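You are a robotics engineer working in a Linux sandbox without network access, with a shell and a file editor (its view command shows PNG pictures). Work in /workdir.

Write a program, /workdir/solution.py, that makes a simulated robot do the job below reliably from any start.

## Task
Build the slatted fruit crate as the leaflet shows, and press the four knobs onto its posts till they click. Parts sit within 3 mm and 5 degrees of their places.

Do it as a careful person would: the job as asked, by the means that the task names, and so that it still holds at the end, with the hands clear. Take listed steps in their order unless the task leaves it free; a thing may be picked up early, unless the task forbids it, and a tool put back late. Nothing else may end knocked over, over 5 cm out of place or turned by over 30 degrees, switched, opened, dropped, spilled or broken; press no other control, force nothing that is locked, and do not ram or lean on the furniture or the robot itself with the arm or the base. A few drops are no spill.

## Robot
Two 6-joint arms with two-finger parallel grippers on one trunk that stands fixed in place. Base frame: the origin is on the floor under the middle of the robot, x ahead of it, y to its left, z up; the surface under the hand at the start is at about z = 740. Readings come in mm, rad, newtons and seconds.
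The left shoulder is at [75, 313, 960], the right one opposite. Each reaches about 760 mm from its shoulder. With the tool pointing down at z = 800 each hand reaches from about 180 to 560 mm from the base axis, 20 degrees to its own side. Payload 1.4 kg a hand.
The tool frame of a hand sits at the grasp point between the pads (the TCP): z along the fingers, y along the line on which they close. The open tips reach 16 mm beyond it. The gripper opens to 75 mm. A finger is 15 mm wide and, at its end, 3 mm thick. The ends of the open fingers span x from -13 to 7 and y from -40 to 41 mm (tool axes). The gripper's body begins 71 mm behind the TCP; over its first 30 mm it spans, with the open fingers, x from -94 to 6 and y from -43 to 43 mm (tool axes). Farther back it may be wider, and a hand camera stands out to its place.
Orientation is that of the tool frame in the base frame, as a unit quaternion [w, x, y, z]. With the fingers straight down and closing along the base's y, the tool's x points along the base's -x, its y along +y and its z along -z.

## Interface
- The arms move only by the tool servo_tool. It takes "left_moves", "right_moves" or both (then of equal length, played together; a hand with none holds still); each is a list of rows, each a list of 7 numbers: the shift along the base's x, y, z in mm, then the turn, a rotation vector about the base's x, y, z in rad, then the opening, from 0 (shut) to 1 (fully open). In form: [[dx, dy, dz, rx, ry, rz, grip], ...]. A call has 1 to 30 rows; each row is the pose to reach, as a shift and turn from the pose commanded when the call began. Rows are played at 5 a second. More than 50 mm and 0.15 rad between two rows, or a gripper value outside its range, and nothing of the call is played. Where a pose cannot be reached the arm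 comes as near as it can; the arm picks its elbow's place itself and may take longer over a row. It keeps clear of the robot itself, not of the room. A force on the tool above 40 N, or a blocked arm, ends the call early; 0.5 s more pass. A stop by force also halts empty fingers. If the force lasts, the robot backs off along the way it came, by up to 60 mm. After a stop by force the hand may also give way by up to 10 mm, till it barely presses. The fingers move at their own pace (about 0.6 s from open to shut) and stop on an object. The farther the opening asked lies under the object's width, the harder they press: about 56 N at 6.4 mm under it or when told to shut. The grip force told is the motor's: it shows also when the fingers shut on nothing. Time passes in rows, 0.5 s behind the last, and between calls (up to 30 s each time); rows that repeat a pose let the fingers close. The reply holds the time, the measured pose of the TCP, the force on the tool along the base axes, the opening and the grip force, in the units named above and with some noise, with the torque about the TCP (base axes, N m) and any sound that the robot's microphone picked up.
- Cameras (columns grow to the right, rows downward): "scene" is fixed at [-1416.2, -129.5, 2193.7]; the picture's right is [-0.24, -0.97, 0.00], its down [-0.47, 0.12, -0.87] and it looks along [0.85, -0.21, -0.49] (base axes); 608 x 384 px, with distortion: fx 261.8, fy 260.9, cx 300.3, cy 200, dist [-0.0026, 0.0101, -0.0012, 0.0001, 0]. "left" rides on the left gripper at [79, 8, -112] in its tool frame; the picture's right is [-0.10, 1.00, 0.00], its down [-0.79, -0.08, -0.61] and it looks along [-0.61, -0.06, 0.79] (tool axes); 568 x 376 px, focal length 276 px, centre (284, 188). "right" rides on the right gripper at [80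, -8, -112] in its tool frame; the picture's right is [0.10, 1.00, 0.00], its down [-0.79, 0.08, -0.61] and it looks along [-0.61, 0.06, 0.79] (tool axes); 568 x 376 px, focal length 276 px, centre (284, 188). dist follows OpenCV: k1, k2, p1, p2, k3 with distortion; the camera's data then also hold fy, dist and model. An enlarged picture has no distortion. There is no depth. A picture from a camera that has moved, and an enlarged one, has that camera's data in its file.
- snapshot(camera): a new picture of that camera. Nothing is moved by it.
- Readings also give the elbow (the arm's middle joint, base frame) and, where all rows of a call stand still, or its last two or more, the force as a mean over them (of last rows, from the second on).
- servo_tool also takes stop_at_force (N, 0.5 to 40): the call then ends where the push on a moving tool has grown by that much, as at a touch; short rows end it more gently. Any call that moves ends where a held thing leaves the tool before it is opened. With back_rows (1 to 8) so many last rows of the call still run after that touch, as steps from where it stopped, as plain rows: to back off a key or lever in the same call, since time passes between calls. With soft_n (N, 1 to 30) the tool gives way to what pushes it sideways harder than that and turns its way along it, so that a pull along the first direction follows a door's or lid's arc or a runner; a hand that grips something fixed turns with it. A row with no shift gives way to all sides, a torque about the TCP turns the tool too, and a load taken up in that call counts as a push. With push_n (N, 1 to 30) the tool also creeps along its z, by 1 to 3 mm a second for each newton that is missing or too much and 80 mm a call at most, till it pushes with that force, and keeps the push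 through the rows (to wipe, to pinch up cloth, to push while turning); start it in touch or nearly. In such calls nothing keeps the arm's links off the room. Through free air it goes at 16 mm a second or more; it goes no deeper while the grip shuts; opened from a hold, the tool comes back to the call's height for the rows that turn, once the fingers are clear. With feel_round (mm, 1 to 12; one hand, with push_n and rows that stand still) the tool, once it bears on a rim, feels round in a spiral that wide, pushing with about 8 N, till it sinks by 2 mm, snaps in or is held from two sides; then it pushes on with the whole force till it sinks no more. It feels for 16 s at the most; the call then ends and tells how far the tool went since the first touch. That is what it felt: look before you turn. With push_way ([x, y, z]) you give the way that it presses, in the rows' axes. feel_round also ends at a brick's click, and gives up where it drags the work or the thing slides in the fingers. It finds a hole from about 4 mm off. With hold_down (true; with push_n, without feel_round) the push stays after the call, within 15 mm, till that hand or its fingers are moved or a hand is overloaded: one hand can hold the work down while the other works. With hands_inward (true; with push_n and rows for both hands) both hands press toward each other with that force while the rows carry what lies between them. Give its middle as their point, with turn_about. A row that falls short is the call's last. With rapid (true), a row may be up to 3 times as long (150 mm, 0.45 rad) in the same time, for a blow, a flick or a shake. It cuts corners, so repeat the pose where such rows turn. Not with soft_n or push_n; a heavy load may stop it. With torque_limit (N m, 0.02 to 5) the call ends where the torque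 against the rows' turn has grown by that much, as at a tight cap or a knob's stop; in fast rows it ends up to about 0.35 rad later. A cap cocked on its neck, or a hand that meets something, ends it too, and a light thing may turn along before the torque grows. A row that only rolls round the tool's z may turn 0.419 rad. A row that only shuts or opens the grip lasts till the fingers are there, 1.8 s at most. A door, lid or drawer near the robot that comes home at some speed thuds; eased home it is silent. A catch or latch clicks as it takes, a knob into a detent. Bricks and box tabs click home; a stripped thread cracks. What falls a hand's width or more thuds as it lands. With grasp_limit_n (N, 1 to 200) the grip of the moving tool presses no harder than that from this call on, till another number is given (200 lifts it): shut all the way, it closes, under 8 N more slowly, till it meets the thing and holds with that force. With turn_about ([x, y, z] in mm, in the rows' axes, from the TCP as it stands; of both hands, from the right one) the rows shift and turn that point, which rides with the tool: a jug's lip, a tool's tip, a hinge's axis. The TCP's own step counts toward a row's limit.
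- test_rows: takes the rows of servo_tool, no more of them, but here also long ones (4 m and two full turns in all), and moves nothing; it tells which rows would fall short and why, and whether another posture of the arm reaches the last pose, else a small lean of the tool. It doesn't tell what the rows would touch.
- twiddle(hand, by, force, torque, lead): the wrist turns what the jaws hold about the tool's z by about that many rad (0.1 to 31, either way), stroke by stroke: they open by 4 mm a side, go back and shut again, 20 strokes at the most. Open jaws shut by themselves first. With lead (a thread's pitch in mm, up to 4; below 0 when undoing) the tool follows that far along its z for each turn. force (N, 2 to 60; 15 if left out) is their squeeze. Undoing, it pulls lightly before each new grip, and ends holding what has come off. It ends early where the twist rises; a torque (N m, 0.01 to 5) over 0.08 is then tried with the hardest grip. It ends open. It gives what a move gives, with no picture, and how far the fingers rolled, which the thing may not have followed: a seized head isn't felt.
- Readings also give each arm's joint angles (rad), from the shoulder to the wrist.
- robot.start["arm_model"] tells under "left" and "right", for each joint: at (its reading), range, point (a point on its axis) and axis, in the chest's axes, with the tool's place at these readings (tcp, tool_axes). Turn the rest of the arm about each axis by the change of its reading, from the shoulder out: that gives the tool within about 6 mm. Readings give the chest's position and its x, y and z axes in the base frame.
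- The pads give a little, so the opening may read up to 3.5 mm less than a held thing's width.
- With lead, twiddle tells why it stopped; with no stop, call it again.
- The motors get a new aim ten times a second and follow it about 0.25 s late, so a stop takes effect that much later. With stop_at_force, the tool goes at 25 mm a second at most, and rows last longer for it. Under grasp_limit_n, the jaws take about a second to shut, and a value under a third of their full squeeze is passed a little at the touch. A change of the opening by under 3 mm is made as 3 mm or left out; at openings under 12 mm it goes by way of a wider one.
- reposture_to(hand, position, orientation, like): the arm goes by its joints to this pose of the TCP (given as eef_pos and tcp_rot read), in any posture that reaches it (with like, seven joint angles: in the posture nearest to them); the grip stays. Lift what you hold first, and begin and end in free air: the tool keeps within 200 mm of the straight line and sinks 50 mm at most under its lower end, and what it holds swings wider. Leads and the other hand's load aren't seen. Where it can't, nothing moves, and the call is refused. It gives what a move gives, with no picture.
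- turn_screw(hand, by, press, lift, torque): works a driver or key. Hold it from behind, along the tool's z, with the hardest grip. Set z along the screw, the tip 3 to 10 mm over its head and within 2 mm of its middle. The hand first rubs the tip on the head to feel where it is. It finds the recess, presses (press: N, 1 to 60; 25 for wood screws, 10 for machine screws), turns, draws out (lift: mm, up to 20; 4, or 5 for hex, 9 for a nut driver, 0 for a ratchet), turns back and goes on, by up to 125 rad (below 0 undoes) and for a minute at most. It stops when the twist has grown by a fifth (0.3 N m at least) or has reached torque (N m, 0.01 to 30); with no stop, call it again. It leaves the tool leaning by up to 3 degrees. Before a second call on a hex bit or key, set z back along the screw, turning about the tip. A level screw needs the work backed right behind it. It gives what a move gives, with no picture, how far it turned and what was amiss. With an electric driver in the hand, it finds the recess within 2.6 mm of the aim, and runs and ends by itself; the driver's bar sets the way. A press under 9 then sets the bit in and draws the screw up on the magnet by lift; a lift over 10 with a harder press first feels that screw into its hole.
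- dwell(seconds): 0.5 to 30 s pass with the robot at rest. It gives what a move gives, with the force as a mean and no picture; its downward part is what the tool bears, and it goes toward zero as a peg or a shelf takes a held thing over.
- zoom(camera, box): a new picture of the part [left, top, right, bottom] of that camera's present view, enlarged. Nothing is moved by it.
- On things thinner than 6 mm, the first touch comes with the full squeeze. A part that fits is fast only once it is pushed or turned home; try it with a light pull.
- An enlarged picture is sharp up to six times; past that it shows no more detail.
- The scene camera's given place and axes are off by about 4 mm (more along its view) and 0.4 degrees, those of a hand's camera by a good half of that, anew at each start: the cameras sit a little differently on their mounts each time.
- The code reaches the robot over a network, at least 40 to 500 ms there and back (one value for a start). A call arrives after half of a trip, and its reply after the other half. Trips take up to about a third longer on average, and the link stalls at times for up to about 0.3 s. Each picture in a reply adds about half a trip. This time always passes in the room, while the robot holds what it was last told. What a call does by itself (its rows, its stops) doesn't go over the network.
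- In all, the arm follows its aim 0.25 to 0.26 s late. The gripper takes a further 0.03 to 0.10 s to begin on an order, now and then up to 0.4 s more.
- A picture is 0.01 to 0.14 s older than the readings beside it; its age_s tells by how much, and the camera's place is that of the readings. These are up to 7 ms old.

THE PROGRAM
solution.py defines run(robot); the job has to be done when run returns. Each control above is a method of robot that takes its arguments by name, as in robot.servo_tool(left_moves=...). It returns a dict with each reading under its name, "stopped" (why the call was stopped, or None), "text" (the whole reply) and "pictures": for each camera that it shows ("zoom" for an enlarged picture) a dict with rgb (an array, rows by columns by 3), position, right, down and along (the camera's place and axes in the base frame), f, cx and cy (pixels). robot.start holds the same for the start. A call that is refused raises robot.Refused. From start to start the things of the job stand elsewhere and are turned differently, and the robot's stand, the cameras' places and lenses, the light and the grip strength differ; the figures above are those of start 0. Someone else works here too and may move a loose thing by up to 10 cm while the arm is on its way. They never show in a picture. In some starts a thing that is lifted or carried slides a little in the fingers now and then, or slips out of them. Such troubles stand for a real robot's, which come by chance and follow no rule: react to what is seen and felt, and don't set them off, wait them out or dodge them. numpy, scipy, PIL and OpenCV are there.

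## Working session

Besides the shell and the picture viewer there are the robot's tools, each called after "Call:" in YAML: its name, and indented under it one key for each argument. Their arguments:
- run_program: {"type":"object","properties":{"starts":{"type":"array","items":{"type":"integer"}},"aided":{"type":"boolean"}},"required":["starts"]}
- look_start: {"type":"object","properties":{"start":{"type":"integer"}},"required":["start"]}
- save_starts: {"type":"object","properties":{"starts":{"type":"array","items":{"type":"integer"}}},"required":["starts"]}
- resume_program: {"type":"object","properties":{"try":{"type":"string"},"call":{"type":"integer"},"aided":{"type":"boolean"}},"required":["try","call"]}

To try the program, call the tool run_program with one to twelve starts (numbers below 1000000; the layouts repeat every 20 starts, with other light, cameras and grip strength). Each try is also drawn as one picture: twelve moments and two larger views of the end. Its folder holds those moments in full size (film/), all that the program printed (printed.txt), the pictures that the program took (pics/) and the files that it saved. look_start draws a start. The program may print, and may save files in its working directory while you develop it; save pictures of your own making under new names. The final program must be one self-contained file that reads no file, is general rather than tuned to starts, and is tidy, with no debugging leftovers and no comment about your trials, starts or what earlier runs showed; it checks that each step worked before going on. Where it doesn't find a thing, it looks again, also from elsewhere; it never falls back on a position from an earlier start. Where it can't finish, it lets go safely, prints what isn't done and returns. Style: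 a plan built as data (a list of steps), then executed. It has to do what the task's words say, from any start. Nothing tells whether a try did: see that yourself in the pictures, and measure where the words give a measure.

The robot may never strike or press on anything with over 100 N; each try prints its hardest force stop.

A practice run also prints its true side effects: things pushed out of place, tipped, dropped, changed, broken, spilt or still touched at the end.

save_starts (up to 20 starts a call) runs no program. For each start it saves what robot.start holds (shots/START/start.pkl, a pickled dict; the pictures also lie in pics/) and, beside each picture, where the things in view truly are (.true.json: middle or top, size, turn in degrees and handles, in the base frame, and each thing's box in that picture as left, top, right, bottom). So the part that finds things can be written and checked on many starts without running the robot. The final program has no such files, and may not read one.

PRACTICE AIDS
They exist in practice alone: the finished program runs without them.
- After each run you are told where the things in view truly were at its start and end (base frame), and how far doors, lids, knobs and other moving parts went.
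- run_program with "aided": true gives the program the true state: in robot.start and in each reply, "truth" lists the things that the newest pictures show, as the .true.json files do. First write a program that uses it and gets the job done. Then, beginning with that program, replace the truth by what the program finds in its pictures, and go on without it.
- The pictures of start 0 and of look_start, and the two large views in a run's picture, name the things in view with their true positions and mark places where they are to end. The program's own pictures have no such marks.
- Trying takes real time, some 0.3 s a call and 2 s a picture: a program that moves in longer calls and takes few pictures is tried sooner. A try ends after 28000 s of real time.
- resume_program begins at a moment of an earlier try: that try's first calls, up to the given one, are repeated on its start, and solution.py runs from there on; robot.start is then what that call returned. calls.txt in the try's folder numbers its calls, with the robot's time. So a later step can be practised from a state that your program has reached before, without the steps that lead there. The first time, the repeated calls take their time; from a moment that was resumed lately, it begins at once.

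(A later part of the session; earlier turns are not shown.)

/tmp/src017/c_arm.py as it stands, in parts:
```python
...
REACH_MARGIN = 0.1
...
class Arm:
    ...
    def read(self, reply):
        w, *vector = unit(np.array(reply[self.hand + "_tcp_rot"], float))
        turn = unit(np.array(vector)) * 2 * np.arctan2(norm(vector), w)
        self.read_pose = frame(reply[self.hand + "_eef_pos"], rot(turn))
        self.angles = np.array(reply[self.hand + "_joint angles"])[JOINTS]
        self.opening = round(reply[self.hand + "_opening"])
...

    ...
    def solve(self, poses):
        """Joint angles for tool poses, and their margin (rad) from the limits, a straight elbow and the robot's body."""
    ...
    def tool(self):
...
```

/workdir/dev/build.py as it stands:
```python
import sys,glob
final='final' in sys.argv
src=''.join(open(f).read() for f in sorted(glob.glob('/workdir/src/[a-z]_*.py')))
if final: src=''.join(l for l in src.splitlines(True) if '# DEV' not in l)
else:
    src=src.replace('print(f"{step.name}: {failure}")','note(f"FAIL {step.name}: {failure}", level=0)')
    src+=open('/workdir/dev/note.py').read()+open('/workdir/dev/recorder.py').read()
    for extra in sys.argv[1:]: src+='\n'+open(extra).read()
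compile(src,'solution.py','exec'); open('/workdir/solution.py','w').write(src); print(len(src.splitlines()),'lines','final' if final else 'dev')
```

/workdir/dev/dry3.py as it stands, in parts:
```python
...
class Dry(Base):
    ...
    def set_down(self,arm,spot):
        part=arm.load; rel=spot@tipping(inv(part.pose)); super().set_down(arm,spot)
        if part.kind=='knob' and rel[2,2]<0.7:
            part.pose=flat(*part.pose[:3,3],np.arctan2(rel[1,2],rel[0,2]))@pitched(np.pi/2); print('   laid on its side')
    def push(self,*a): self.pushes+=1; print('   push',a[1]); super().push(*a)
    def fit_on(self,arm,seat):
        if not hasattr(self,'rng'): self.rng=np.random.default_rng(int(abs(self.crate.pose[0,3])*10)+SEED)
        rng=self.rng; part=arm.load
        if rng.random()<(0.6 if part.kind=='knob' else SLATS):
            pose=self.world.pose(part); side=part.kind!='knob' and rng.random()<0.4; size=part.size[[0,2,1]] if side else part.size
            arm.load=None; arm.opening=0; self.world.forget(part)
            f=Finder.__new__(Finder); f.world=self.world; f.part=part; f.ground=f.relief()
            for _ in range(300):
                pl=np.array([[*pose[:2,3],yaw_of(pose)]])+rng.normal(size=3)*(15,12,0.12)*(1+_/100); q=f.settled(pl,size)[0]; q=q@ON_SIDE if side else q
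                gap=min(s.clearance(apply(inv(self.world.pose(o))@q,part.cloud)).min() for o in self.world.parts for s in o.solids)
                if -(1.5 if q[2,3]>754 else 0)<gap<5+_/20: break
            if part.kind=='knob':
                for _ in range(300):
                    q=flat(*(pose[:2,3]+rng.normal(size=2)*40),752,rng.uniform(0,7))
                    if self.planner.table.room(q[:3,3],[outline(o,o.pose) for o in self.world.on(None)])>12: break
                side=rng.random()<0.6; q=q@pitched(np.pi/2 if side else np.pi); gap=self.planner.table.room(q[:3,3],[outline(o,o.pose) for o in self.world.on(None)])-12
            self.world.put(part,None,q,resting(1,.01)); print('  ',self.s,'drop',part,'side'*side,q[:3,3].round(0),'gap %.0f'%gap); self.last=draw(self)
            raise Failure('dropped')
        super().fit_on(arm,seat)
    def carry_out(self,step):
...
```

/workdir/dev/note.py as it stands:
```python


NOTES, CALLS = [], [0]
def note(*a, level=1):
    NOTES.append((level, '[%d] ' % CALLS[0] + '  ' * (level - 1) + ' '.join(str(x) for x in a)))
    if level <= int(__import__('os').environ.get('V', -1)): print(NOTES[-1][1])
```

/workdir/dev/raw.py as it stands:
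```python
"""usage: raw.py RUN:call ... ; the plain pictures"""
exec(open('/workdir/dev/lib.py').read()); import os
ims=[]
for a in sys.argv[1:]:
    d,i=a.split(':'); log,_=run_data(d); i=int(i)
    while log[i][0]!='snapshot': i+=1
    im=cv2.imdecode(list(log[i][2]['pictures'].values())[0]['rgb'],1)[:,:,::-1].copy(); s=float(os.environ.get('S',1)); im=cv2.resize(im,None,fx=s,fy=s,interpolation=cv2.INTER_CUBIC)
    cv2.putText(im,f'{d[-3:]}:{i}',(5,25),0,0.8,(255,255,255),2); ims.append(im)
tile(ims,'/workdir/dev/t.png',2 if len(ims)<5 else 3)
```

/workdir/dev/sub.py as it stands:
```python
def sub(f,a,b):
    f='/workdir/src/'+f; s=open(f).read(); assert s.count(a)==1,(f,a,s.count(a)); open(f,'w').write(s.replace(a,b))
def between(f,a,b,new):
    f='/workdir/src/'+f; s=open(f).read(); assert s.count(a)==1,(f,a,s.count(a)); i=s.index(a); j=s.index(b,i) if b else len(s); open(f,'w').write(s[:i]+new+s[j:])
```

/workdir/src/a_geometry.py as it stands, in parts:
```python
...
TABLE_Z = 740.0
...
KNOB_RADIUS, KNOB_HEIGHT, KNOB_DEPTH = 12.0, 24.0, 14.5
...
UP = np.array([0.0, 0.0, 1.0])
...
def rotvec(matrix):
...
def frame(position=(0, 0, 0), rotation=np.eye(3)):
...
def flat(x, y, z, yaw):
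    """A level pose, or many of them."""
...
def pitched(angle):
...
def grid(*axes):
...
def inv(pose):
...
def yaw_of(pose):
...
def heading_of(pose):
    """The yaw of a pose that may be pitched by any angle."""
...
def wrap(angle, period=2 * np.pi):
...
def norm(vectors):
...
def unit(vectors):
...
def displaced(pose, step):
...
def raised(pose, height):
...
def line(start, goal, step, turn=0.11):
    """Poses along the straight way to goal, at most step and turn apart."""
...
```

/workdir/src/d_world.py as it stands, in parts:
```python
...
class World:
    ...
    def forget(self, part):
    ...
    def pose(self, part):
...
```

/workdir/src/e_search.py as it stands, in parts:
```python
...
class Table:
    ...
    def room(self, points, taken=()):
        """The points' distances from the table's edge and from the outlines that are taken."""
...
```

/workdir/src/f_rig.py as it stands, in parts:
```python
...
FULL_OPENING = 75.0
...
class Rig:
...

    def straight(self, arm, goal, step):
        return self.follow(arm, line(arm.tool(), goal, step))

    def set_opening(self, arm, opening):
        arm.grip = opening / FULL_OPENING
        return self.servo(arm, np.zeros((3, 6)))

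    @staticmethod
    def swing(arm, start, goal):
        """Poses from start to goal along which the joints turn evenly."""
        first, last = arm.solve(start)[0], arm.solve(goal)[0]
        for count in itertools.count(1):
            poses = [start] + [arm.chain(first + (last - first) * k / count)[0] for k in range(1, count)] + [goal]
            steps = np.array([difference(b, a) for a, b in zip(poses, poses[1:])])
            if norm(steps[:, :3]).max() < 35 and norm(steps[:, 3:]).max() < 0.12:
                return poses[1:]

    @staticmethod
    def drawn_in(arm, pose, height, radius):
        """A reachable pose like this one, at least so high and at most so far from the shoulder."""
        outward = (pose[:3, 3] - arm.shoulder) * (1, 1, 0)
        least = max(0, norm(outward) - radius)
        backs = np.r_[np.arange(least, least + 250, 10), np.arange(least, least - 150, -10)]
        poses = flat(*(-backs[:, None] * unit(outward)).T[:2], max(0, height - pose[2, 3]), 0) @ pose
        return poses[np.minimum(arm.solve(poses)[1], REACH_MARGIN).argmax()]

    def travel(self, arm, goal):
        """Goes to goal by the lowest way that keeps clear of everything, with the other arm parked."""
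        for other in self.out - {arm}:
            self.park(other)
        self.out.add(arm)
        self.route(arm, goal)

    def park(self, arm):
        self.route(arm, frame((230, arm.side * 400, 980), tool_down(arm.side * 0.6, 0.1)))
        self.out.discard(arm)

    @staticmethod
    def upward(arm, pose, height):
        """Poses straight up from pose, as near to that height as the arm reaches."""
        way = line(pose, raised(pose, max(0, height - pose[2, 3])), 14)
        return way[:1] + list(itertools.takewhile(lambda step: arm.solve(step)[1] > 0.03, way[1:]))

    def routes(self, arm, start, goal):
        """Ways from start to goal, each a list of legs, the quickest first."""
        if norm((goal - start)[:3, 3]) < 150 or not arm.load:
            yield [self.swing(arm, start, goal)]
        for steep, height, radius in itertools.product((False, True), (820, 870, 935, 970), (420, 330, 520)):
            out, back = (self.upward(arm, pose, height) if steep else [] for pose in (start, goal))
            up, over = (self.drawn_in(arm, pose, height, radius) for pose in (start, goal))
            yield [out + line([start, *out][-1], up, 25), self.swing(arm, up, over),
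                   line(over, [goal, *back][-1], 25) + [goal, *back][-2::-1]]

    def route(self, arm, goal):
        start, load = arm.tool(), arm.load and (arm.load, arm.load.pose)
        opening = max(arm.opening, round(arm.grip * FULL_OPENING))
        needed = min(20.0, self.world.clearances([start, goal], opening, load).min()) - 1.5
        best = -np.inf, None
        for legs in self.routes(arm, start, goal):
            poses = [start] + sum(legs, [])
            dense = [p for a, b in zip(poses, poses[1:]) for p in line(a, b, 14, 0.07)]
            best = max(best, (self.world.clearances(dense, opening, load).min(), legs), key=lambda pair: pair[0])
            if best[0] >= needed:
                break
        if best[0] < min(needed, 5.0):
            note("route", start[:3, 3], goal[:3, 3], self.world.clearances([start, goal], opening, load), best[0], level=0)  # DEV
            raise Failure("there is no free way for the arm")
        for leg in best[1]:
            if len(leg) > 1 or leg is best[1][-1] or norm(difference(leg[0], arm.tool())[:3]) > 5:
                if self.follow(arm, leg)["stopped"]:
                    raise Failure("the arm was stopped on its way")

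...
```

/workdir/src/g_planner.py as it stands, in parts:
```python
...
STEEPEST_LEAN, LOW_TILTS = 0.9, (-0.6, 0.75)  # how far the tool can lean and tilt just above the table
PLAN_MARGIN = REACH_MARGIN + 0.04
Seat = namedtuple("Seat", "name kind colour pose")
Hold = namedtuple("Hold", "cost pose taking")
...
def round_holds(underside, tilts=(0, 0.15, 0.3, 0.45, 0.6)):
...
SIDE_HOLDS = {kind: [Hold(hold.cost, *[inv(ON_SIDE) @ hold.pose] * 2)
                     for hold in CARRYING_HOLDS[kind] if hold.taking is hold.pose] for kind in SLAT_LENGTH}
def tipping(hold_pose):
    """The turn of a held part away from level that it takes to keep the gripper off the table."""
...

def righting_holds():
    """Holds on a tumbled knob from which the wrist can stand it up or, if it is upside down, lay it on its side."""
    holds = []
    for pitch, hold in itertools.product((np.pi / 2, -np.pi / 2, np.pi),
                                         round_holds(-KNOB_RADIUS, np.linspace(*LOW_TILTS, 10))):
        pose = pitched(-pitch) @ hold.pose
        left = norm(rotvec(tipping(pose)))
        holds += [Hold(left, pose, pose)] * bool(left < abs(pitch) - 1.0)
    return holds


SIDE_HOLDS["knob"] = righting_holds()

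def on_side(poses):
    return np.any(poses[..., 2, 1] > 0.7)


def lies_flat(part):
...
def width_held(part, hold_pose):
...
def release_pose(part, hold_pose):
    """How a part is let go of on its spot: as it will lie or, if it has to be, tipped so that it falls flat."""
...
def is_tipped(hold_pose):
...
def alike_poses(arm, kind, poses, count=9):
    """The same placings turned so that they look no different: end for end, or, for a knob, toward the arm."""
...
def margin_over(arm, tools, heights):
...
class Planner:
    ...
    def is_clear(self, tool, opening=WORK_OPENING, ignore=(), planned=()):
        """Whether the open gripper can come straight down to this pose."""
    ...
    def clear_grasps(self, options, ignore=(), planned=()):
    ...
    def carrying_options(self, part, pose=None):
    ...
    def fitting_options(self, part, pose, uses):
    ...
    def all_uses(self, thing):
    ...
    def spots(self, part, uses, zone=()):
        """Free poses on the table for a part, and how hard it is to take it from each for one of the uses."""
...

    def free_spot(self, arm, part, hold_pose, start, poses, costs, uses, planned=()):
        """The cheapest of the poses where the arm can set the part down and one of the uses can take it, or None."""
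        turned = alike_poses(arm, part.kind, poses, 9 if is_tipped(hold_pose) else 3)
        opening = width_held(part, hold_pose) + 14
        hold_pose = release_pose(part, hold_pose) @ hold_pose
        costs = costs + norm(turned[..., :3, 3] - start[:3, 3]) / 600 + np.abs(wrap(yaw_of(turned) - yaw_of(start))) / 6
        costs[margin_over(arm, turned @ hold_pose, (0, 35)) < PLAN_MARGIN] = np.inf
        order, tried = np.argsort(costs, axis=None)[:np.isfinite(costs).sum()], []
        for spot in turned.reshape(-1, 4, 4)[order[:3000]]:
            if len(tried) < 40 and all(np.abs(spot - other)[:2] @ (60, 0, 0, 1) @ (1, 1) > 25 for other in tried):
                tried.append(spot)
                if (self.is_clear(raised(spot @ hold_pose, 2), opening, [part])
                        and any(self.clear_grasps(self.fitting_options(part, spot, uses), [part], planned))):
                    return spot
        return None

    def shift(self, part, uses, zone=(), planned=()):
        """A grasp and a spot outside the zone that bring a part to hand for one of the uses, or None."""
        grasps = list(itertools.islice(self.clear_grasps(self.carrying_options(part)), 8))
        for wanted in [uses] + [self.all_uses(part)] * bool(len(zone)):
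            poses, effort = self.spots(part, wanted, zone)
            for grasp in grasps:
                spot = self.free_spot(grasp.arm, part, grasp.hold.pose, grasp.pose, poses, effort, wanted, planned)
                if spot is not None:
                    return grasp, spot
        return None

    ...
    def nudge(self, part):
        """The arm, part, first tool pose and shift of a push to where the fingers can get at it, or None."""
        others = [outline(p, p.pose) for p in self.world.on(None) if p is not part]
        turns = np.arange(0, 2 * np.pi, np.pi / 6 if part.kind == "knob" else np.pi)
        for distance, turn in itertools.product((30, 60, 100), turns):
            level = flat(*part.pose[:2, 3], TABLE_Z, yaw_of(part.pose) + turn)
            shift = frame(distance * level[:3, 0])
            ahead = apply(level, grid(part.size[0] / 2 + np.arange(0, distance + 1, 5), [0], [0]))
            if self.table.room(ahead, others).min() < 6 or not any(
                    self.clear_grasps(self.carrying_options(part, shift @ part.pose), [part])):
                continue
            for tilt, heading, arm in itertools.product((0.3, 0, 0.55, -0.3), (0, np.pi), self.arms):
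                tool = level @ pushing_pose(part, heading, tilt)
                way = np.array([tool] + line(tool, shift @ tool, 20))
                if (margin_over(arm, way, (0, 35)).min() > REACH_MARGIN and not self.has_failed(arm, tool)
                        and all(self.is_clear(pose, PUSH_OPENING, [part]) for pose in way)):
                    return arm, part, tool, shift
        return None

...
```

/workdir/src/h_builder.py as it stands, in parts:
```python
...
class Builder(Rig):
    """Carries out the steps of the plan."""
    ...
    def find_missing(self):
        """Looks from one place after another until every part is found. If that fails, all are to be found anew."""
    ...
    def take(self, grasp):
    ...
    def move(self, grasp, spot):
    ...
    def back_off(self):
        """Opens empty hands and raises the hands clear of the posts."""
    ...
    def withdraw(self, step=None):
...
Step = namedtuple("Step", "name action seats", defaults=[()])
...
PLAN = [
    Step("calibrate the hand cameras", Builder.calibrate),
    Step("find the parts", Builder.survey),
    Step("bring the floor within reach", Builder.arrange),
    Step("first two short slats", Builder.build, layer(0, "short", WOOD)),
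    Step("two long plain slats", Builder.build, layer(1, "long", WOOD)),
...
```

```bash
cd /workdir && export OMP_NUM_THREADS=1 OPENBLAS_NUM_THREADS=1; cat > /tmp/e.py <<'EOF'
exec(open('/workdir/dev/sub.py').read())
sub('h_builder.py','''            self.world.forget(part)
            self.straight(arm, arm.tool() @ frame((0, 0, -70)), 9)
''','''            self.world.forget(part)
        if width < part.size[1]:
            self.straight(arm, arm.tool() @ frame((0, 0, -70)), 9)
''')
between('f_rig.py','''    def routes(self, arm, start, goal):''','''        if best[0] < min(needed, 5.0):''','''    @staticmethod
    def way_out(arm, pose, clearances):
        """Poses that work their way up from a tight place, righting the tool as they go."""
        way = [pose]
        while len(way) < 2 or (len(way) < 30 and way[-1][2, 3] < 935):
            righting = 0.07 * unit(np.cross(UP, way[-1][:3, 2]))
            trials = np.array([displaced(way[-1], np.r_[step, k * righting])
                               for step in grid(*[(-8, 0, 8)] * 3) for k in (0, 1)])
            merit = np.minimum(clearances(trials), 20) + 200 * np.minimum(arm.solve(trials)[1], REACH_MARGIN)
            way.append(trials[np.argmax(merit + 0.3 * trials[:, 2, 3] - 20 * trials[:, 2, 2])])
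        return way[1:]

    def routes(self, arm, start, goal, clearances):
        """Ways from start to goal, each a list of legs, the quickest first."""
        if norm((goal - start)[:3, 3]) < 150 or not arm.load:
            yield [self.swing(arm, start, goal)]
        for steep, height, radius in itertools.product((False, True), (820, 870, 935, 970), (420, 330, 520)):
            out, back = (self.upward(arm, pose, height) if steep else [] for pose in (start, goal))
            yield self.across(arm, [start, *out], [goal, *back], height, radius)
        out, back = ([pose] + self.way_out(arm, pose, clearances) for pose in (start, goal))
        for height, radius in itertools.product((935, 970), (520, 420)):
            yield self.across(arm, out, back, height, radius)

    def across(self, arm, out, back, height, radius):
        """The legs that lead along one way, over at that height, and backward along another way."""
        up, over = (self.drawn_in(arm, way[-1], height, radius) for way in (out, back))
        return [out[1:] + line(out[-1], up, 25), self.swing(arm, up, over), line(over, back[-1], 25) + back[-2::-1]]

    def route(self, arm, goal):
        opening = max(arm.opening, round(arm.grip * FULL_OPENING))
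        clearances = functools.partial(self.world.clearances, opening=opening, load=arm.load and (arm.load, arm.load.pose))
        start, best = arm.tool(), (-np.inf, None)
        needed = min(20.0, clearances([start, goal]).min()) - 1.5
        for legs in self.routes(arm, start, goal, clearances):
            poses = [start] + sum(legs, [])
            dense = [p for a, b in zip(poses, poses[1:]) for p in line(a, b, 14, 0.07)]
            best = max(best, (clearances(dense).min(), legs), key=lambda pair: pair[0])
            if best[0] >= needed:
                break
''')
sub('f_rig.py','self.world.clearances([start, goal], opening, load), best[0]','clearances([start, goal]), best[0]')
EOF
python3 /tmp/e.py; sed -i "s/if any('drop' not in l and 'laid' not in l for l in t) or os.environ.get('ALL'): print('\\\\n'.join(t))/t=t if os.environ.get('ALL') else [l for l in t if 'drop' not in l and 'laid' not in l]\n        if t: print('\\\\n'.join('%d '%self.s+l for l in t))/" dev/dry3.py; time SLATS=0 V=0 timeout 570 python3 dev/dry3.py 2>&1 | cut -c1-130 | uniq | tail -70
```

```text
1    push knob
1 OK moves 8 pulls 1 crate [436. -40.] 69.0 looks 208 calls 320 rows 1965 17s
0    push knob
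0 OK moves 14 pulls 1 crate [412. 120.] 51.0 looks 260 calls 404 rows 2596 41s
2    push knob
2 OK moves 12 pulls 1 crate [ 424. -100.] 46.0 looks 232 calls 352 rows 2200 24s
4    push knob
4 OK moves 9 pulls 1 crate [400.  20.] 88.0 looks 214 calls 323 rows 2023 17s
5    push knob
5 OK moves 15 pulls 1 crate [412.  20.] -87.0 looks 266 calls 410 rows 2512 38s
3    push knob
3 four knobs: no part for this step can be brought within reach
  seat [336.64 -81.25 876.5 ] 10
   knob [558.7  158.13 752.  ] -37.0 reachable 0 clear 0 spots 3867 best margin -1.58
3 FAILED moves 15 pulls 1 crate [ 436. -180.] -10.0 looks 258 calls 422 rows 2924 74s
6 OK moves 12 pulls 1 crate [472.   0.] 59.0 looks 240 calls 369 rows 2310 24s
7 OK moves 7 pulls 1 crate [ 424. -100.] 36.0 looks 186 calls 290 rows 1797 20s
8    push knob
8 OK moves 20 pulls 1 crate [460. 120.] 40.0 looks 300 calls 470 rows 2937 39s
9    push knob
9 OK moves 13 pulls 2 crate [520. -60.] 61.0 looks 246 calls 389 rows 2521 29s
10    push knob
10 OK moves 5 pulls 1 crate [412.  20.] -85.0 looks 170 calls 263 rows 1721 20s
12 OK moves 5 pulls 1 crate [424.  20.] 82.0 looks 170 calls 264 rows 1627 17s
11    push knob
11 OK moves 31 pulls 1 crate [400.  20.] -89.0 looks 402 calls 595 rows 3726 38s
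13    push knob
13 OK moves 10 pulls 1 crate [ 484. -140.] -31.0 looks 224 calls 351 rows 2411 24s
14 OK moves 9 pulls 1 crate [472.  20.] 57.0 looks 194 calls 310 rows 1962 37s
15    push knob
15 OK moves 17 pulls 1 crate [ 376. -180.] 3.0 looks 286 calls 441 rows 3019 29s
16    push knob
16 OK moves 16 pulls 1 crate [424. -80.] 44.0 looks 272 calls 429 rows 2603 29s
17    push knob
17 OK moves 9 pulls 1 crate [484.  60.] 60.0 looks 210 calls 320 rows 1964 17s
18    push knob
18 OK moves 18 pulls 2 crate [ 424. -220.] -1.0 looks 292 calls 460 rows 3269 27s
19 OK moves 20 pulls 1 crate [ 460. -120.] -20.0 looks 292 calls 440 rows 2822 23s
real	4m58.324s
user	8m38.986s
sys	0m4.287s
```

```bash
cd /workdir && export OMP_NUM_THREADS=1 OPENBLAS_NUM_THREADS=1; cat > /tmp/e.py <<'EOF'
exec(open('/workdir/dev/sub.py').read())
between('g_planner.py','def righting_holds():','def on_side','''def righting_holds():
    """Holds on a tumbled knob; the best are those from which the wrist can turn it farthest toward upright."""
    poses = [pitched(pitch) @ hold.pose for pitch in (np.pi / 2, -np.pi / 2, np.pi)
             for hold in round_holds(-KNOB_RADIUS, np.linspace(*LOW_TILTS, 10))]
    return [Hold(norm(rotvec(tipping(pose))), pose, pose) for pose in poses]


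SIDE_HOLDS["knob"] = righting_holds()


''')
sub('g_planner.py','''        turns = np.arange(0, 2 * np.pi, np.pi / 6 if part.kind == "knob" else np.pi)
        for distance, turn in itertools.product((30, 60, 100), turns):
            level = flat(*part.pose[:2, 3], TABLE_Z, yaw_of(part.pose) + turn)
''','''        stands = part.kind == "knob" and abs(part.pose[2, 2]) > 0.5
        lengthwise = heading_of(part.pose) if part.kind == "knob" else yaw_of(part.pose)
        for distance, turn in itertools.product((30, 60, 100), np.arange(0, 2 * np.pi, np.pi / 6 if stands else np.pi)):
            level = flat(*part.pose[:2, 3], TABLE_Z, lengthwise + turn)
''')
s=open('/workdir/dev/dry3.py').read()
s=s.replace("rel[2,2]<0.7:","rel[2,2]<0.78:").replace("@pitched(np.pi/2); print","@pitched(np.pi/2 if rel[2,2]>-0.75 else np.pi); print")
open('/workdir/dev/dry3.py','w').write(s)
EOF
python3 /tmp/e.py;  time SLATS=0 V=0 timeout 570 python3 dev/dry3.py 2>&1 | cut -c1-130 | uniq | grep -v " OK " | tail -40
```

```text
2 four knobs: no part for this step can be brought within reach
  seat [ 286.57 -127.15  876.5 ] 9
   knob [360.  80. 752.] -36.0 reachable 0 clear 0 spots 3597 best margin 0.05
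2 FAILED moves 114 pulls 1 crate [ 424. -100.] 46.0 looks 832 calls 1106 rows 5568 71s
4 four knobs: no part for this step can be brought within reach
  seat [316.04 -92.14 876.5 ] 10
   knob [400. 240. 752.] -121.0 reachable 16 clear 0 spots 3300 best margin 0.61
4 FAILED moves 115 pulls 1 crate [400.  20.] 88.0 looks 834 calls 1057 rows 5375 56s
5 four knobs: no part for this step can be brought within reach
  seat [346.61  63.89 876.5 ] 10
   knob [712.98 147.07 752.  ] -6.0 reachable 0 clear 0 spots 3132 best margin -3.43
5 FAILED moves 12 pulls 2 crate [412. -60.] 83.0 looks 224 calls 355 rows 2131 67s
9 four knobs: no part for this step can be brought within reach
  seat [ 474.22 -179.37  876.5 ] 5
   knob [350. 100. 752.] -34.0 reachable 0 clear 0 spots 1836 best margin -0.06
   knob [593. 412. 752.] 0.0 reachable 40 clear 40 spots 1792 best margin 0.52
   knob [542.2  409.74 752.  ] 0.0 reachable 88 clear 88 spots 1792 best margin 0.6
9 FAILED moves 125 pulls 1 crate [460. -40.] 61.0 looks 870 calls 1095 rows 4974 53s
8 four knobs: no part for this step can be brought within reach
  seat [320.48 107.36 876.5 ] 9
   knob [360. -90. 752.] 39.0 reachable 1 clear 0 spots 3459 best margin 0.12
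8 FAILED moves 117 pulls 1 crate [460. 120.] 40.0 looks 846 calls 1096 rows 5172 64s
10 four knobs: no part for this step can be brought within reach
  seat [ 342.33 -101.53  876.5 ] 8
   knob [470. 270. 752.] -96.0 reachable 12 clear 0 spots 3241 best margin 0.38
10 FAILED moves 136 pulls 1 crate [412.  20.] -85.0 looks 944 calls 1181 rows 6195 51s
11 four knobs: no part for this step can be brought within reach
  seat [322.02 -96.38 876.5 ] 10
   knob [360. 250. 752.] -78.0 reachable 10 clear 0 spots 3610 best margin 0.39
11 FAILED moves 113 pulls 1 crate [400.  20.] -89.0 looks 826 calls 1057 rows 5536 53s
15 four knobs: no part for this step can be brought within reach
  seat [486.66 -94.09 876.5 ] 6
   knob [340. -10. 752.] -65.0 reachable 12 clear 0 spots 3543 best margin 0.53
   knob [514.92 327.32 752.  ] 0.0 reachable 106 clear 106 spots 3578 best margin 0.66
   knob [284.27 365.75 752.  ] 0.0 reachable 93 clear 93 spots 3485 best margin 0.58
15 FAILED moves 117 pulls 1 crate [ 376. -180.] 3.0 looks 826 calls 1043 rows 4837 55s
18 four knobs: no part for this step can be brought within reach
  seat [ 310.41 -138.01  876.5 ] 8
   knob [360. -50. 752.] -138.0 reachable 3 clear 0 spots 3460 best margin 0.21
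18 FAILED moves 90 pulls 2 crate [ 424. -220.] -1.0 looks 704 calls 922 rows 4877 45s
real	9m30.028s
user	0m0.596s
sys	0m0.111s
```

```bash
cd /workdir && export OMP_NUM_THREADS=1 OPENBLAS_NUM_THREADS=1; cat > /tmp/e.py <<'EOF'
exec(open('/workdir/dev/sub.py').read())
between('g_planner.py','    def free_spot(','    def shift(','''    def next_options(self, part, spot, hold_pose, uses):
        """The grasps that get on with a part set down from this hold: for one of the uses, or to stand a knob up."""
        tip = rotvec(tipping(hold_pose))[1]
        if part.kind != "knob" or abs(tip) < SAFE_TIP:
            return self.fitting_options(part, spot, uses)
        options = self.carrying_options(part, spot @ pitched(np.sign(tip) * np.pi / 2))
        return [option for option in options if option[0] < SAFE_TIP]

    def free_spot(self, arm, part, hold_pose, start, poses, costs, uses, planned=()):
        """The cheapest of the poses where the arm can set the part down and it can be taken again, or None."""
        turned = alike_poses(arm, part.kind, poses, 9 if is_tipped(hold_pose) else 3)
        opening, release = width_held(part, hold_pose) + 14, release_pose(part, hold_pose) @ hold_pose
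        costs = costs + norm(turned[..., :3, 3] - start[:3, 3]) / 600
        costs += np.abs(wrap(yaw_of(turned) - yaw_of(start))) / 6
        costs[margin_over(arm, turned @ release, (0, 35)) < PLAN_MARGIN] = np.inf
        order, tried = np.argsort(costs, axis=None)[:np.isfinite(costs).sum()], []
        for spot in turned.reshape(-1, 4, 4)[order[:3000]]:
            if len(tried) < 40 and all(np.abs(spot - other)[:2] @ (60, 0, 0, 1) @ (1, 1) > 25 for other in tried):
                tried.append(spot)
                if (self.is_clear(raised(spot @ release, 2), opening, [part])
                        and any(self.clear_grasps(self.next_options(part, spot, hold_pose, uses), [part], planned))):
                    return spot
        return None

''')
sub('g_planner.py','''PLAN_MARGIN = ''','''SAFE_TIP = 0.6  # a knob that is let go of within this angle of upright comes to stand
PLAN_MARGIN = ''')
EOF
python3 /tmp/e.py;  time SLATS=0 V=0 timeout 570 python3 dev/dry3.py 2>&1 | cut -c1-130 | uniq | sed 's/ crate.*//' | tail -40
```

```text
0 [356]    UNREACHABLE row -0.09 [624. -78. 905.] rise
0 four knobs: no part for this step can be brought within reach
0 [357]    UNREACHABLE row -0.12 [624. -78. 919.] rise
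0 four knobs: no part for this step can be brought within reach
0 [358]    UNREACHABLE row -0.12 [624. -78. 919.] rise
0 four knobs: no part for this step can be brought within reach
0 [359]    UNREACHABLE row -0.12 [624. -78. 919.] rise
0 four knobs: no part for this step can be brought within reach
0 [360]    UNREACHABLE row -0.12 [624. -78. 919.] rise
0 four knobs: no part for this step can be brought within reach
0 [361]    UNREACHABLE row -0.12 [624. -78. 919.] rise
0 four knobs: no part for this step can be brought within reach
0 [362]    UNREACHABLE row -0.12 [624. -78. 919.] rise
0 four knobs: no part for this step can be brought within reach
0 [363]    UNREACHABLE row -0.12 [624. -78. 919.] rise
0 four knobs: no part for this step can be brought within reach
0 [364]    UNREACHABLE row -0.12 [624. -78. 919.] rise
0 four knobs: no part for this step can be brought within reach
0 [365]    UNREACHABLE row -0.12 [624. -78. 919.] rise
0 four knobs: no part for this step can be brought within reach
  seat [277.46  80.97 876.5 ] 10
   knob [652.01 -65.75 752.  ] 23.0 reachable 0 clear 0 spots 3628 best margin -2.96
0 FAILED moves 10 pulls 1
6 OK moves 12 pulls 1
5 four knobs: no part for this step can be brought within reach
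  seat [346.61  63.89 876.5 ] 10
   knob [712.98 147.07 752.  ] -6.0 reachable 0 clear 0 spots 3132 best margin -3.43
5 FAILED moves 12 pulls 2
7 OK moves 7 pulls 1
9 OK moves 15 pulls 1
8 OK moves 17 pulls 1
10 OK moves 5 pulls 1
11 OK moves 16 pulls 1
12 OK moves 5 pulls 1
13 OK moves 12 pulls 1
14 OK moves 9 pulls 1
15 OK moves 12 pulls 1
17 OK moves 16 pulls 1
18 OK moves 17 pulls 2
19 OK moves 20 pulls 1
real	9m30.040s
user	0m0.449s
sys	0m0.101s
```

```bash
cd /workdir && export OMP_NUM_THREADS=1 OPENBLAS_NUM_THREADS=1; cat > dev/x_tumble.py <<'EOF'
def real_run(robot):
    b = Builder(robot, PLAN); rng = np.random.default_rng(int(abs(robot.start['left_eef_pos'][0]) * 10)); W = b.world
    for step in PLAN[:2]: b.carry_out(step)
    P = b.planner; knobs = [p for p in W.stock if p.kind == 'knob']
    def right(self, step):
        for n in range(5):
            self.find_missing()
            bad = [k for k in knobs if not lies_flat(k)]
            if not bad: return
            note('RIGHT', bad[0].pose[:3, 3].round(), bad[0].pose[:3, 2].round(1), level=0)
            shift = P.shift(bad[0], P.all_uses(bad[0]))
            if shift is None:
                nudge = P.nudge(bad[0])
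                if nudge is None: note('no shift', level=0); return
                self.push(*nudge)
            else: note('   cost %.2f' % shift[0].hold.cost, level=0); self.move(*shift)
    def tumble(self, step):
        ks = [k for k in knobs if lies_flat(k)]; k = ks[rng.integers(len(ks))]
        g = next(P.clear_grasps(P.carrying_options(k))); self.take(g); arm = g.arm
        poses, effort = P.spots(k, P.all_uses(k)); poses = poses[effort < effort.min() + 0.05]
        poses = poses[P.table.room(poses[:, :3, 3]) > 90]
        for _ in range(300):
            spot = poses[rng.integers(len(poses))]
            goal = raised(spot, rng.uniform(40, 70)) @ flat(0, 0, 0, rng.uniform(0, 6.3)) @ pitched(rng.choice([-1, 1]) * rng.uniform(0.6, 1.2)) @ inv(k.pose)
            if arm.solve(goal)[1] > 0.15 and W.clearances([goal], 60, (k, k.pose))[0] > 15: break
        self.travel(arm, goal); note('INJECT drop', W.pose(k)[:3, 3].round(), level=0)
        arm.load = None; W.forget(k); self.set_opening(arm, 50); self.back_off()
    for cycle in range(5):
        b.carry_out(Step('tumble', tumble))
        if not b.carry_out(Step('right', right)): break
    b.withdraw(); print([k.pose is not None and round(k.pose[2, 2]) for k in knobs])
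ATTEMPTS = 3
EOF
python3 dev/build.py dev/x_tumble.py
```

```text
2323 lines dev
```

Call:
run_program:
  starts: [402,405,410,416]

```text
start 402: the program ran to its end; ended at 597 s after 327 calls; force stops 0; side effects: none; picture: runs/018_start402/film.png
truly, at the start (base frame, mm): crate floor middle [471.0, -201.0, 809.0], turned -174.0 degrees; short plain slat middle [439.0, -42.0, 749.0], turned 173.0 degrees; short plain slat middle [505.0, 59.0, 749.0], turned -24.0 degrees; long plain slat middle [435.0, -500.0, 749.0], turned 1.0 degrees; long plain slat middle [477.0, -334.0, 749.0], turned 1.0 degrees; short plain slat middle [513.0, 140.0, 749.0], turned -2.0 degrees; short plain slat middle [511.0, 199.0, 749.0], turned -1.0 degrees; long red slat middle [397.0, -393.0, 749.0], turned -177.0 degrees; long red slat middle [481.0, -547.0, 749.0], turned -1.0 degrees; short plain slat middle [486.0, 248.0, 749.0], turned 3.0 degrees; short plain slat middle [386.0, 385.0, 749.0], turned 128.0 degrees; long green slat middle [456.0, -639.0, 749.0], turned 176.0 degrees; long green slat middle [477.0, -452.0, 749.0], turned -3.0 degrees; corner knob middle [354.0, 160.0, 752.0], turned -4.0 degrees; corner knob middle [363.0, 70.0, 752.0], turned 107.0 degrees; corner knob middle [311.0, -5.0, 752.0], turned 132.0 degrees
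truly, at the end (base frame, mm): crate floor middle [471.0, -201.0, 809.0], turned -174.0 degrees; short plain slat middle [439.0, -42.0, 749.0], turned 173.0 degrees; short plain slat middle [505.0, 59.0, 749.0], turned -24.0 degrees; long plain slat middle [435.0, -500.0, 749.0], turned 1.0 degrees; long plain slat middle [477.0, -334.0, 749.0], turned 1.0 degrees; short plain slat middle [513.0, 140.0, 749.0], turned -2.0 degrees; short plain slat middle [511.0, 199.0, 749.0], turned -1.0 degrees; long red slat middle [397.0, -393.0, 749.0], turned -177.0 degrees; long red slat middle [481.0, -547.0, 749.0], turned -1.0 degrees; short plain slat middle [487.0, 247.0, 749.0], turned 3.0 degrees; short plain slat middle [386.0, 385.0, 749.0], turned 128.0 degrees; long green slat middle [456.0, -639.0, 749.0], turned 176.0 degrees; long green slat middle [477.0, -452.0, 749.0], turned -3.0 degrees; corner knob middle [356.0, 172.0, 752.0], turned 111.0 degrees; corner knob middle [467.0, 442.0, 752.0], turned 154.0 degrees; corner knob middle [346.0, 298.0, 752.0], turned 57.0 degrees
[1, 1, 1, 1]
calls 327 cpu 96 sim 597

start 405: the program ran to its end; ended at 561 s after 359 calls; force stops 0; side effects: none; picture: runs/018_start405/film.png
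truly, at the start (base frame, mm): crate floor middle [603.0, -78.0, 809.0], turned -7.0 degrees; short plain slat middle [396.0, -81.0, 749.0], turned -65.0 degrees; short plain slat middle [476.0, 128.0, 749.0], turned 5.0 degrees; long plain slat middle [514.0, -440.0, 749.0], turned -3.0 degrees; long plain slat middle [588.0, -269.0, 749.0], turned -10.0 degrees; short plain slat middle [604.0, 469.0, 749.0], turned -8.0 degrees; short plain slat middle [558.0, 287.0, 749.0], turned 176.0 degrees; long red slat middle [628.0, -635.0, 749.0], turned 14.0 degrees; long red slat middle [534.0, -495.0, 749.0], turned 1.0 degrees; short plain slat middle [586.0, 212.0, 749.0], turned -10.0 degrees; short plain slat middle [439.0, 355.0, 749.0], turned -179.0 degrees; long green slat middle [507.0, -552.0, 749.0], turned -2.0 degrees; long green slat middle [501.0, -344.0, 749.0], turned -4.0 degrees; corner knob middle [366.0, -266.0, 752.0], turned -161.0 degrees; corner knob middle [684.0, 81.0, 752.0], turned -107.0 degrees; corner knob middle [422.0, 42.0, 752.0], turned -143.0 degrees
truly, at the end (base frame, mm): crate floor middle [603.0, -78.0, 809.0], turned -7.0 degrees; short plain slat middle [396.0, -81.0, 749.0], turned -65.0 degrees; short plain slat middle [476.0, 128.0, 749.0], turned 5.0 degrees; long plain slat middle [514.0, -440.0, 749.0], turned -3.0 degrees; long plain slat middle [588.0, -269.0, 749.0], turned -10.0 degrees; short plain slat middle [604.0, 469.0, 749.0], turned -8.0 degrees; short plain slat middle [552.0, 291.0, 749.0], turned 175.0 degrees; long red slat middle [628.0, -635.0, 749.0], turned 14.0 degrees; long red slat middle [534.0, -495.0, 749.0], turned 1.0 degrees; short plain slat middle [586.0, 212.0, 749.0], turned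 -10.0 degrees; short plain slat middle [443.0, 357.0, 749.0], turned -179.0 degrees; long green slat middle [507.0, -552.0, 749.0], turned -2.0 degrees; long green slat middle [501.0, -344.0, 749.0], turned -4.0 degrees; corner knob middle [363.0, -180.0, 752.0], turned -71.0 degrees; corner knob middle [416.0, 434.0, 752.0], turned -115.0 degrees; corner knob middle [423.0, -625.0, 752.0], turned -145.0 degrees
[1, 1, 1, 1]
calls 359 cpu 89 sim 561

start 410: the program ran to its end; ended at 400 s after 220 calls; force stops 0; side effects: none; picture: runs/018_start410/film.png
truly, at the start (base frame, mm): crate floor middle [623.0, -83.0, 809.0], turned 175.0 degrees; short plain slat middle [662.0, 107.0, 749.0], turned 23.0 degrees; short plain slat middle [439.0, 80.0, 749.0], turned 80.0 degrees; long plain slat middle [555.0, -386.0, 749.0], turned -2.0 degrees; long plain slat middle [521.0, -219.0, 749.0], turned 1.0 degrees; short plain slat middle [536.0, 215.0, 749.0], turned 0.0 degrees; short plain slat middle [626.0, 285.0, 749.0], turned -8.0 degrees; long red slat middle [489.0, -285.0, 749.0], turned 6.0 degrees; long red slat middle [496.0, -470.0, 749.0], turned -4.0 degrees; short plain slat middle [610.0, 385.0, 749.0], turned 17.0 degrees; short plain slat middle [569.0, 504.0, 749.0], turned 22.0 degrees; long green slat middle [526.0, -595.0, 749.0], turned 145.0 degrees; long green slat middle [520.0, -338.0, 749.0], turned 0.0 degrees; corner knob middle [504.0, 53.0, 752.0], turned 134.0 degrees; corner knob middle [408.0, 411.0, 752.0], turned -120.0 degrees; corner knob middle [477.0, 343.0, 752.0], turned 166.0 degrees
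truly, at the end (base frame, mm): crate floor middle [623.0, -83.0, 809.0], turned 175.0 degrees; short plain slat middle [662.0, 107.0, 749.0], turned 23.0 degrees; short plain slat middle [439.0, 80.0, 749.0], turned 80.0 degrees; long plain slat middle [555.0, -386.0, 749.0], turned -2.0 degrees; long plain slat middle [521.0, -219.0, 749.0], turned 1.0 degrees; short plain slat middle [536.0, 215.0, 749.0], turned 0.0 degrees; short plain slat middle [626.0, 285.0, 749.0], turned -8.0 degrees; long red slat middle [489.0, -285.0, 749.0], turned 6.0 degrees; long red slat middle [496.0, -470.0, 749.0], turned -4.0 degrees; short plain slat middle [610.0, 385.0, 749.0], turned 17.0 degrees; short plain slat middle [569.0, 504.0, 749.0], turned 22.0 degrees; long green slat middle [526.0, -595.0, 749.0], turned 145.0 degrees; long green slat middle [520.0, -338.0, 749.0], turned 0.0 degrees; corner knob middle [504.0, 53.0, 752.0], turned 134.0 degrees; corner knob middle [416.0, 472.0, 752.0], turned -116.0 degrees; corner knob middle [398.0, 345.0, 752.0], turned -116.0 degrees
[1, 1, 1, 1]
calls 220 cpu 63 sim 400

start 416: the program crashed; ended at 808 s after 354 calls; force stops 0; side effects: none; picture: runs/018_start416/film.png
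truly, at the start (base frame, mm): crate floor middle [449.0, -182.0, 809.0], turned 14.0 degrees; short plain slat middle [496.0, 68.0, 749.0], turned 9.0 degrees; short plain slat middle [462.0, -24.0, 749.0], turned -2.0 degrees; long plain slat middle [468.0, -490.0, 749.0], turned 5.0 degrees; long plain slat middle [464.0, -337.0, 749.0], turned -2.0 degrees; short plain slat middle [532.0, 135.0, 749.0], turned -1.0 degrees; short plain slat middle [513.0, 190.0, 749.0], turned -5.0 degrees; long red slat middle [409.0, -384.0, 749.0], turned 0.0 degrees; long red slat middle [470.0, -546.0, 749.0], turned 0.0 degrees; short plain slat middle [533.0, 246.0, 749.0], turned -1.0 degrees; short plain slat middle [390.0, 318.0, 749.0], turned -164.0 degrees; long green slat middle [433.0, -647.0, 749.0], turned 27.0 degrees; long green slat middle [458.0, -433.0, 749.0], turned -2.0 degrees; corner knob middle [331.0, 217.0, 752.0], turned -170.0 degrees; corner knob middle [340.0, 55.0, 752.0], turned 95.0 degrees; corner knob middle [620.0, 8.0, 752.0], turned -23.0 degrees
truly, at the end (base frame, mm): crate floor middle [449.0, -182.0, 809.0], turned 14.0 degrees; short plain slat middle [496.0, 68.0, 749.0], turned 9.0 degrees; short plain slat middle [462.0, -24.0, 749.0], turned -2.0 degrees; long plain slat middle [468.0, -490.0, 749.0], turned 5.0 degrees; long plain slat middle [464.0, -337.0, 749.0], turned -2.0 degrees; short plain slat middle [513.0, 190.0, 749.0], turned -5.0 degrees; long red slat middle [409.0, -384.0, 749.0], turned 0.0 degrees; long red slat middle [470.0, -546.0, 749.0], turned 0.0 degrees; short plain slat middle [533.0, 246.0, 749.0], turned -1.0 degrees; short plain slat middle [390.0, 318.0, 749.0], turned -164.0 degrees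; long green slat middle [433.0, -647.0, 749.0], turned 27.0 degrees; long green slat middle [458.0, -433.0, 749.0], turned -2.0 degrees; corner knob middle [620.0, 8.0, 752.0], turned -23.0 degrees
calls 354 cpu 160 sim 0
Traceback (most recent call last):
  File "solution.py", line 2269, in run
    real_run(robot)
    ~~~~~~~~^^^^^^^
  File "solution.py", line 2320, in real_run
    b.carry_out(Step('tumble', tumble))
    ~~~~~~~~~~~^^^^^^^^^^^^^^^^^^^^^^^^
  File "solution.py", line 2194, in carry_out
    step.action(self, step)
    ~~~~~~~~~~~^^^^^^^^^^^^
  File "solution.py", line 2309, in tumble
    ks = [k for k in knobs if lies_flat(k)]; k = ks[rng.integers(len(ks))]
                              ~~~~~~~~~^^^
  File "solution.py", line 1436, in lies_flat
    return part.pose[2, 2] > 0.995 and part.pose[2, 3] < TABLE_Z + part.size[2] / 2 + 4
           ~~~~~~~~~^^^^^^
TypeError: 'NoneType' object is not subscriptable
```

```bash
cd /workdir && for s in 402 405 410 416; do echo == $s; grep -E "INJECT|RIGHT|cost|FAIL|stance|no shift|push|found knob.*\] .* \[" runs/018_start$s/notes.txt | cut -c1-100 | sed 's/  */ /g' | head -48 | awk '{printf "%s; ", $0} /cost|FAIL/{print ""}'; done
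```

```text
== 402
[59] INJECT drop [500. 390. 820.]; [64] found knob [482. 452. 752.] -65.0 [ 0.42 -0.91 0. ]; [64] RIGHT [481. 449. 752.] [ 0.5 -0.9 0. ]; [64] cost 0.22; 
[105] INJECT drop [360. 179. 806.]; [110] found knob [402. 199. 752.] -168.0 [-0.98 -0.21 0. ]; [112] found knob [401. 203. 752.] -78.0 [ 0.21 -0.98 0. ]; [112] RIGHT [398. 199. 752.] [ 0.2 -1. -0. ]; [112] cost 0.97; 
[114] stance [399. 199. 752.] [ 0.18 -0.98 -0. ] -> [-0.18 0.98 0. ]; [114] FAIL right: the knob is no longer where it was; 
[122] stance [399. 201. 752.] [-0.15 0.99 0. ] -> [0. 0. 1.]; [122] FAIL right: the knob is no longer where it was; 
[142] INJECT drop [530. 350. 808.]; [147] found knob [543. 337. 752.] -73.0 [ 0.3 -0.95 0. ]; [147] RIGHT [542. 340. 752.] [ 0.3 -0.9 0. ]; [147] cost 0.52; 
[149] found knob [400. 194. 752.] 99.0 [-0.15 0.99 0. ]; [151] stance [542. 340. 752.] [ 0.37 -0.93 0. ] -> [-0.37 0.93 0. ]; [151] FAIL right: the knob is no longer where it was; 
[158] stance [399. 200. 752.] [-0.16 0.99 0. ] -> [ 0.16 -0.99 0. ]; [158] stance [541. 341. 752.] [-0.36 0.93 -0. ] -> [ 0.36 -0.93 0. ]; [158] FAIL right: the knob is no longer where it was; 
[194] found knob [369. 164. 752.] 70.0 [0.34 0.94 0. ]; [194] RIGHT [367. 169. 752.] [0.3 0.9 0. ]; [194] cost 0.22; 
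[224] INJECT drop [549. 341. 814.]; [229] found knob [571. 344. 752.] -123.0 [-0.54 -0.84 0. ]; [229] RIGHT [568. 348. 752.] [-0.5 -0.9 0. ]; [229] cost 0.37; 
[248] found knob [554. 344. 752.] -84.0 [-0. 0. -1.]; [248] RIGHT [549. 346. 752.] [ 0. -0. -1.]; [248] cost 1.79; 
[267] found knob [553. 349. 752.] 94.0 [-0.07 1. 0. ]; [267] RIGHT [550. 348. 752.] [-0.1 1. -0. ]; [267] cost 0.22; 
[305] INJECT drop [370. 299. 798.]; [310] found knob [365. 298. 752.] -118.0 [-0.47 -0.88 0. ]; [310] RIGHT [363. 292. 752.] [-0.5 -0.8 -0. ]; [310] cost 0.22; 
== 405
[58] INJECT drop [ 400. -663. 813.]; [63] found knob [ 432. -656. 752.] -53.0 [ 0.6 -0.8 0. ]; [63] RIGHT [ 436. -658. 752.] [ 0.6 -0.8 0. ]; [63] push right knob [ 436. -658. 752.] [ 18. -24.]; [73] RIGHT [ 456. -678. 752.] [ 0.6 -0.8 0. ]; [73] push right knob [ 456. -678. 752.] [-17. 24.]; [83] RIGHT [ 438. -653. 752.] [ 0.6 -0.8 -0. ]; [83] cost 1.12; 
[98] found knob [ 413. -643. 752.] 48.0 [0.67 0.75 0. ]; [98] RIGHT [ 417. -642. 752.] [ 0.7 0.7 -0. ]; [98] cost 0.37; 
[105] stance [ 417. -641. 752.] [ 0.68 0.73 -0. ] -> [-0.68 -0.73 0. ]; [105] FAIL right: the knob is no longer where it was; 
[109] stance [ 416. -642. 752.] [-0.68 -0.73 -0. ] -> [0.68 0.73 0. ]; [146] INJECT drop [420. 427. 822.]; [151] found knob [435. 465. 752.] -107.0 [ 0. 0. -1.]; [151] RIGHT [430. 462. 752.] [ 0. 0. -1.]; [151] cost 1.79; 
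[170] found knob [427. 467. 752.] -62.0 [ 0.47 -0.88 0. ]; [170] RIGHT [426. 465. 752.] [ 0.4 -0.9 0. ]; [170] cost 0.37; 
[174] stance [427. 465. 752.] [ 0.43 -0.9 0. ] -> [0.9 0.43 0. ]; [174] FAIL right: the knob is no longer where it was; 
[178] stance [428. 466. 752.] [0.89 0.45 0. ] -> [ 0.45 -0.89 0. ]; [178] FAIL right: the knob is no longer where it was; 
[209] INJECT drop [420. 230. 794.]; [214] found knob [436. 254. 752.] 80.0 [0.17 0.99 0. ]; [219] RIGHT [434. 251. 752.] [0.3 0.9 0. ]; [219] cost 0.37; 
[252] INJECT drop [ 400. -250. 805.]; [257] found knob [ 363. -185. 752.] -89.0 [ 0.02 -1. 0. ]; [257] RIGHT [ 363. -186. 752.] [ 0. -1. 0.]; [257] cost 0.22; 
[292] INJECT drop [399. 441. 802.]; [297] found knob [413. 429. 752.] 80.0 [0.17 0.99 0. ]; [297] RIGHT [415. 428. 752.] [0.3 0.9 0. ]; [297] cost 0.37; 
[316] found knob [420. 426. 752.] -115.0 [ 0. 0. -1.]; [316] RIGHT [416. 425. 752.] [ 0. 0. -1.]; [316] cost 1.79; 
[335] found knob [420. 410. 752.] 107.0 [-0.29 0.96 0. ]; [335] RIGHT [417. 413. 752.] [-0.3 1. -0. ]; [335] cost 0.22; 
== 410
[61] INJECT drop [448. 359. 817.]; [78] INJECT drop [409. 280. 800.]; [85] found knob [345. 265. 752.] -3.0 [ 1. -0.05 0. ]; [85] RIGHT [343. 263. 752.] [1. 0.1 0. ]; [85] cost 0.37; 
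[113] INJECT drop [417. 289. 817.]; [118] found knob [377. 342. 752.] -55.0 [ 0.57 -0.82 0. ]; [118] RIGHT [379. 339. 752.] [ 0.6 -0.8 -0. ]; [118] cost 0.37; 
[120] FAIL right: the knob is no longer where it was; 
[124] found knob [375. 238. 752.] -180.0 [-1. -0.01 0. ]; [130] stance [370. 241. 752.] [-0.99 -0.1 0. ] -> [0. 0. 1.]; [130] FAIL right: the knob is no longer where it was; 
[142] INJECT drop [399. 458. 820.]; [147] found knob [405. 479. 752.] 108.0 [-0.31 0.95 0. ]; [147] RIGHT [408. 478. 752.] [-0.3 1. 0. ]; [147] cost 0.22; 
[166] stance [372. 242. 752.] [-0. -0. 1.] -> [-1. -0.08 0. ]; [166] FAIL tumble: the knob is no longer where it was; 
[197] INJECT drop [418. 360. 798.]; [202] found knob [399. 347. 752.] 148.0 [-0.85 0.53 0. ]; [202] RIGHT [395. 351. 752.] [-0.9 0.4 0. ]; [202] cost 0.22; 
[208] stance [395. 351. 752.] [-0.9 0.43 0. ] -> [0. 0. 1.]; [208] FAIL right: the knob is no longer where it was; 
[217] FAIL right: the long plain slat is no longer where it was; 
== 416
[104] FAIL find the parts: not found: knob; 
[247] found knob [ 581. -491. 752.] -27.0 [ 0.89 -0.46 0. ]; [257] FAIL find the parts: not found: knob; 
[354] FAIL find the parts: not found: knob; 
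```

```bash
cd /workdir && export OMP_NUM_THREADS=1 OPENBLAS_NUM_THREADS=1; awk -F'[][]' '$2<=104' runs/018_start416/notes.txt | grep -E "knob|FAIL" | cut -c1-120; echo; awk -F'[][]' '$2<=70' runs/017_start316/notes.txt | grep -E "knob|FAIL" | cut -c1-120
```

```text
[20]   found knob [335.  46. 752.] 30.0 
[20]   found knob [325. 208. 752.] 28.0 
[20]   found knob [613.   1. 752.] 40.0 
[20]   found knob [303. 281. 752.] 18.0 
[20] gone {knob: array([115.43,   0.47])}
[104] FAIL find the parts: not found: knob

[20]   found knob [300. -21. 752.] 65.0 
[20]   found knob [329. 208. 752.] 55.0 
[20]   found knob [339.  47. 752.] 5.0 
[20]   found knob [615.  -1. 752.] 73.0 
```

```bash
cd /workdir && export OMP_NUM_THREADS=1 OPENBLAS_NUM_THREADS=1; S=0.9 python3 dev/raw.py 018_start416:20 018_start416:36 018_start416:38 018_start416:42 017_start316:20 018_start416:247
```

```text
(no output)
```

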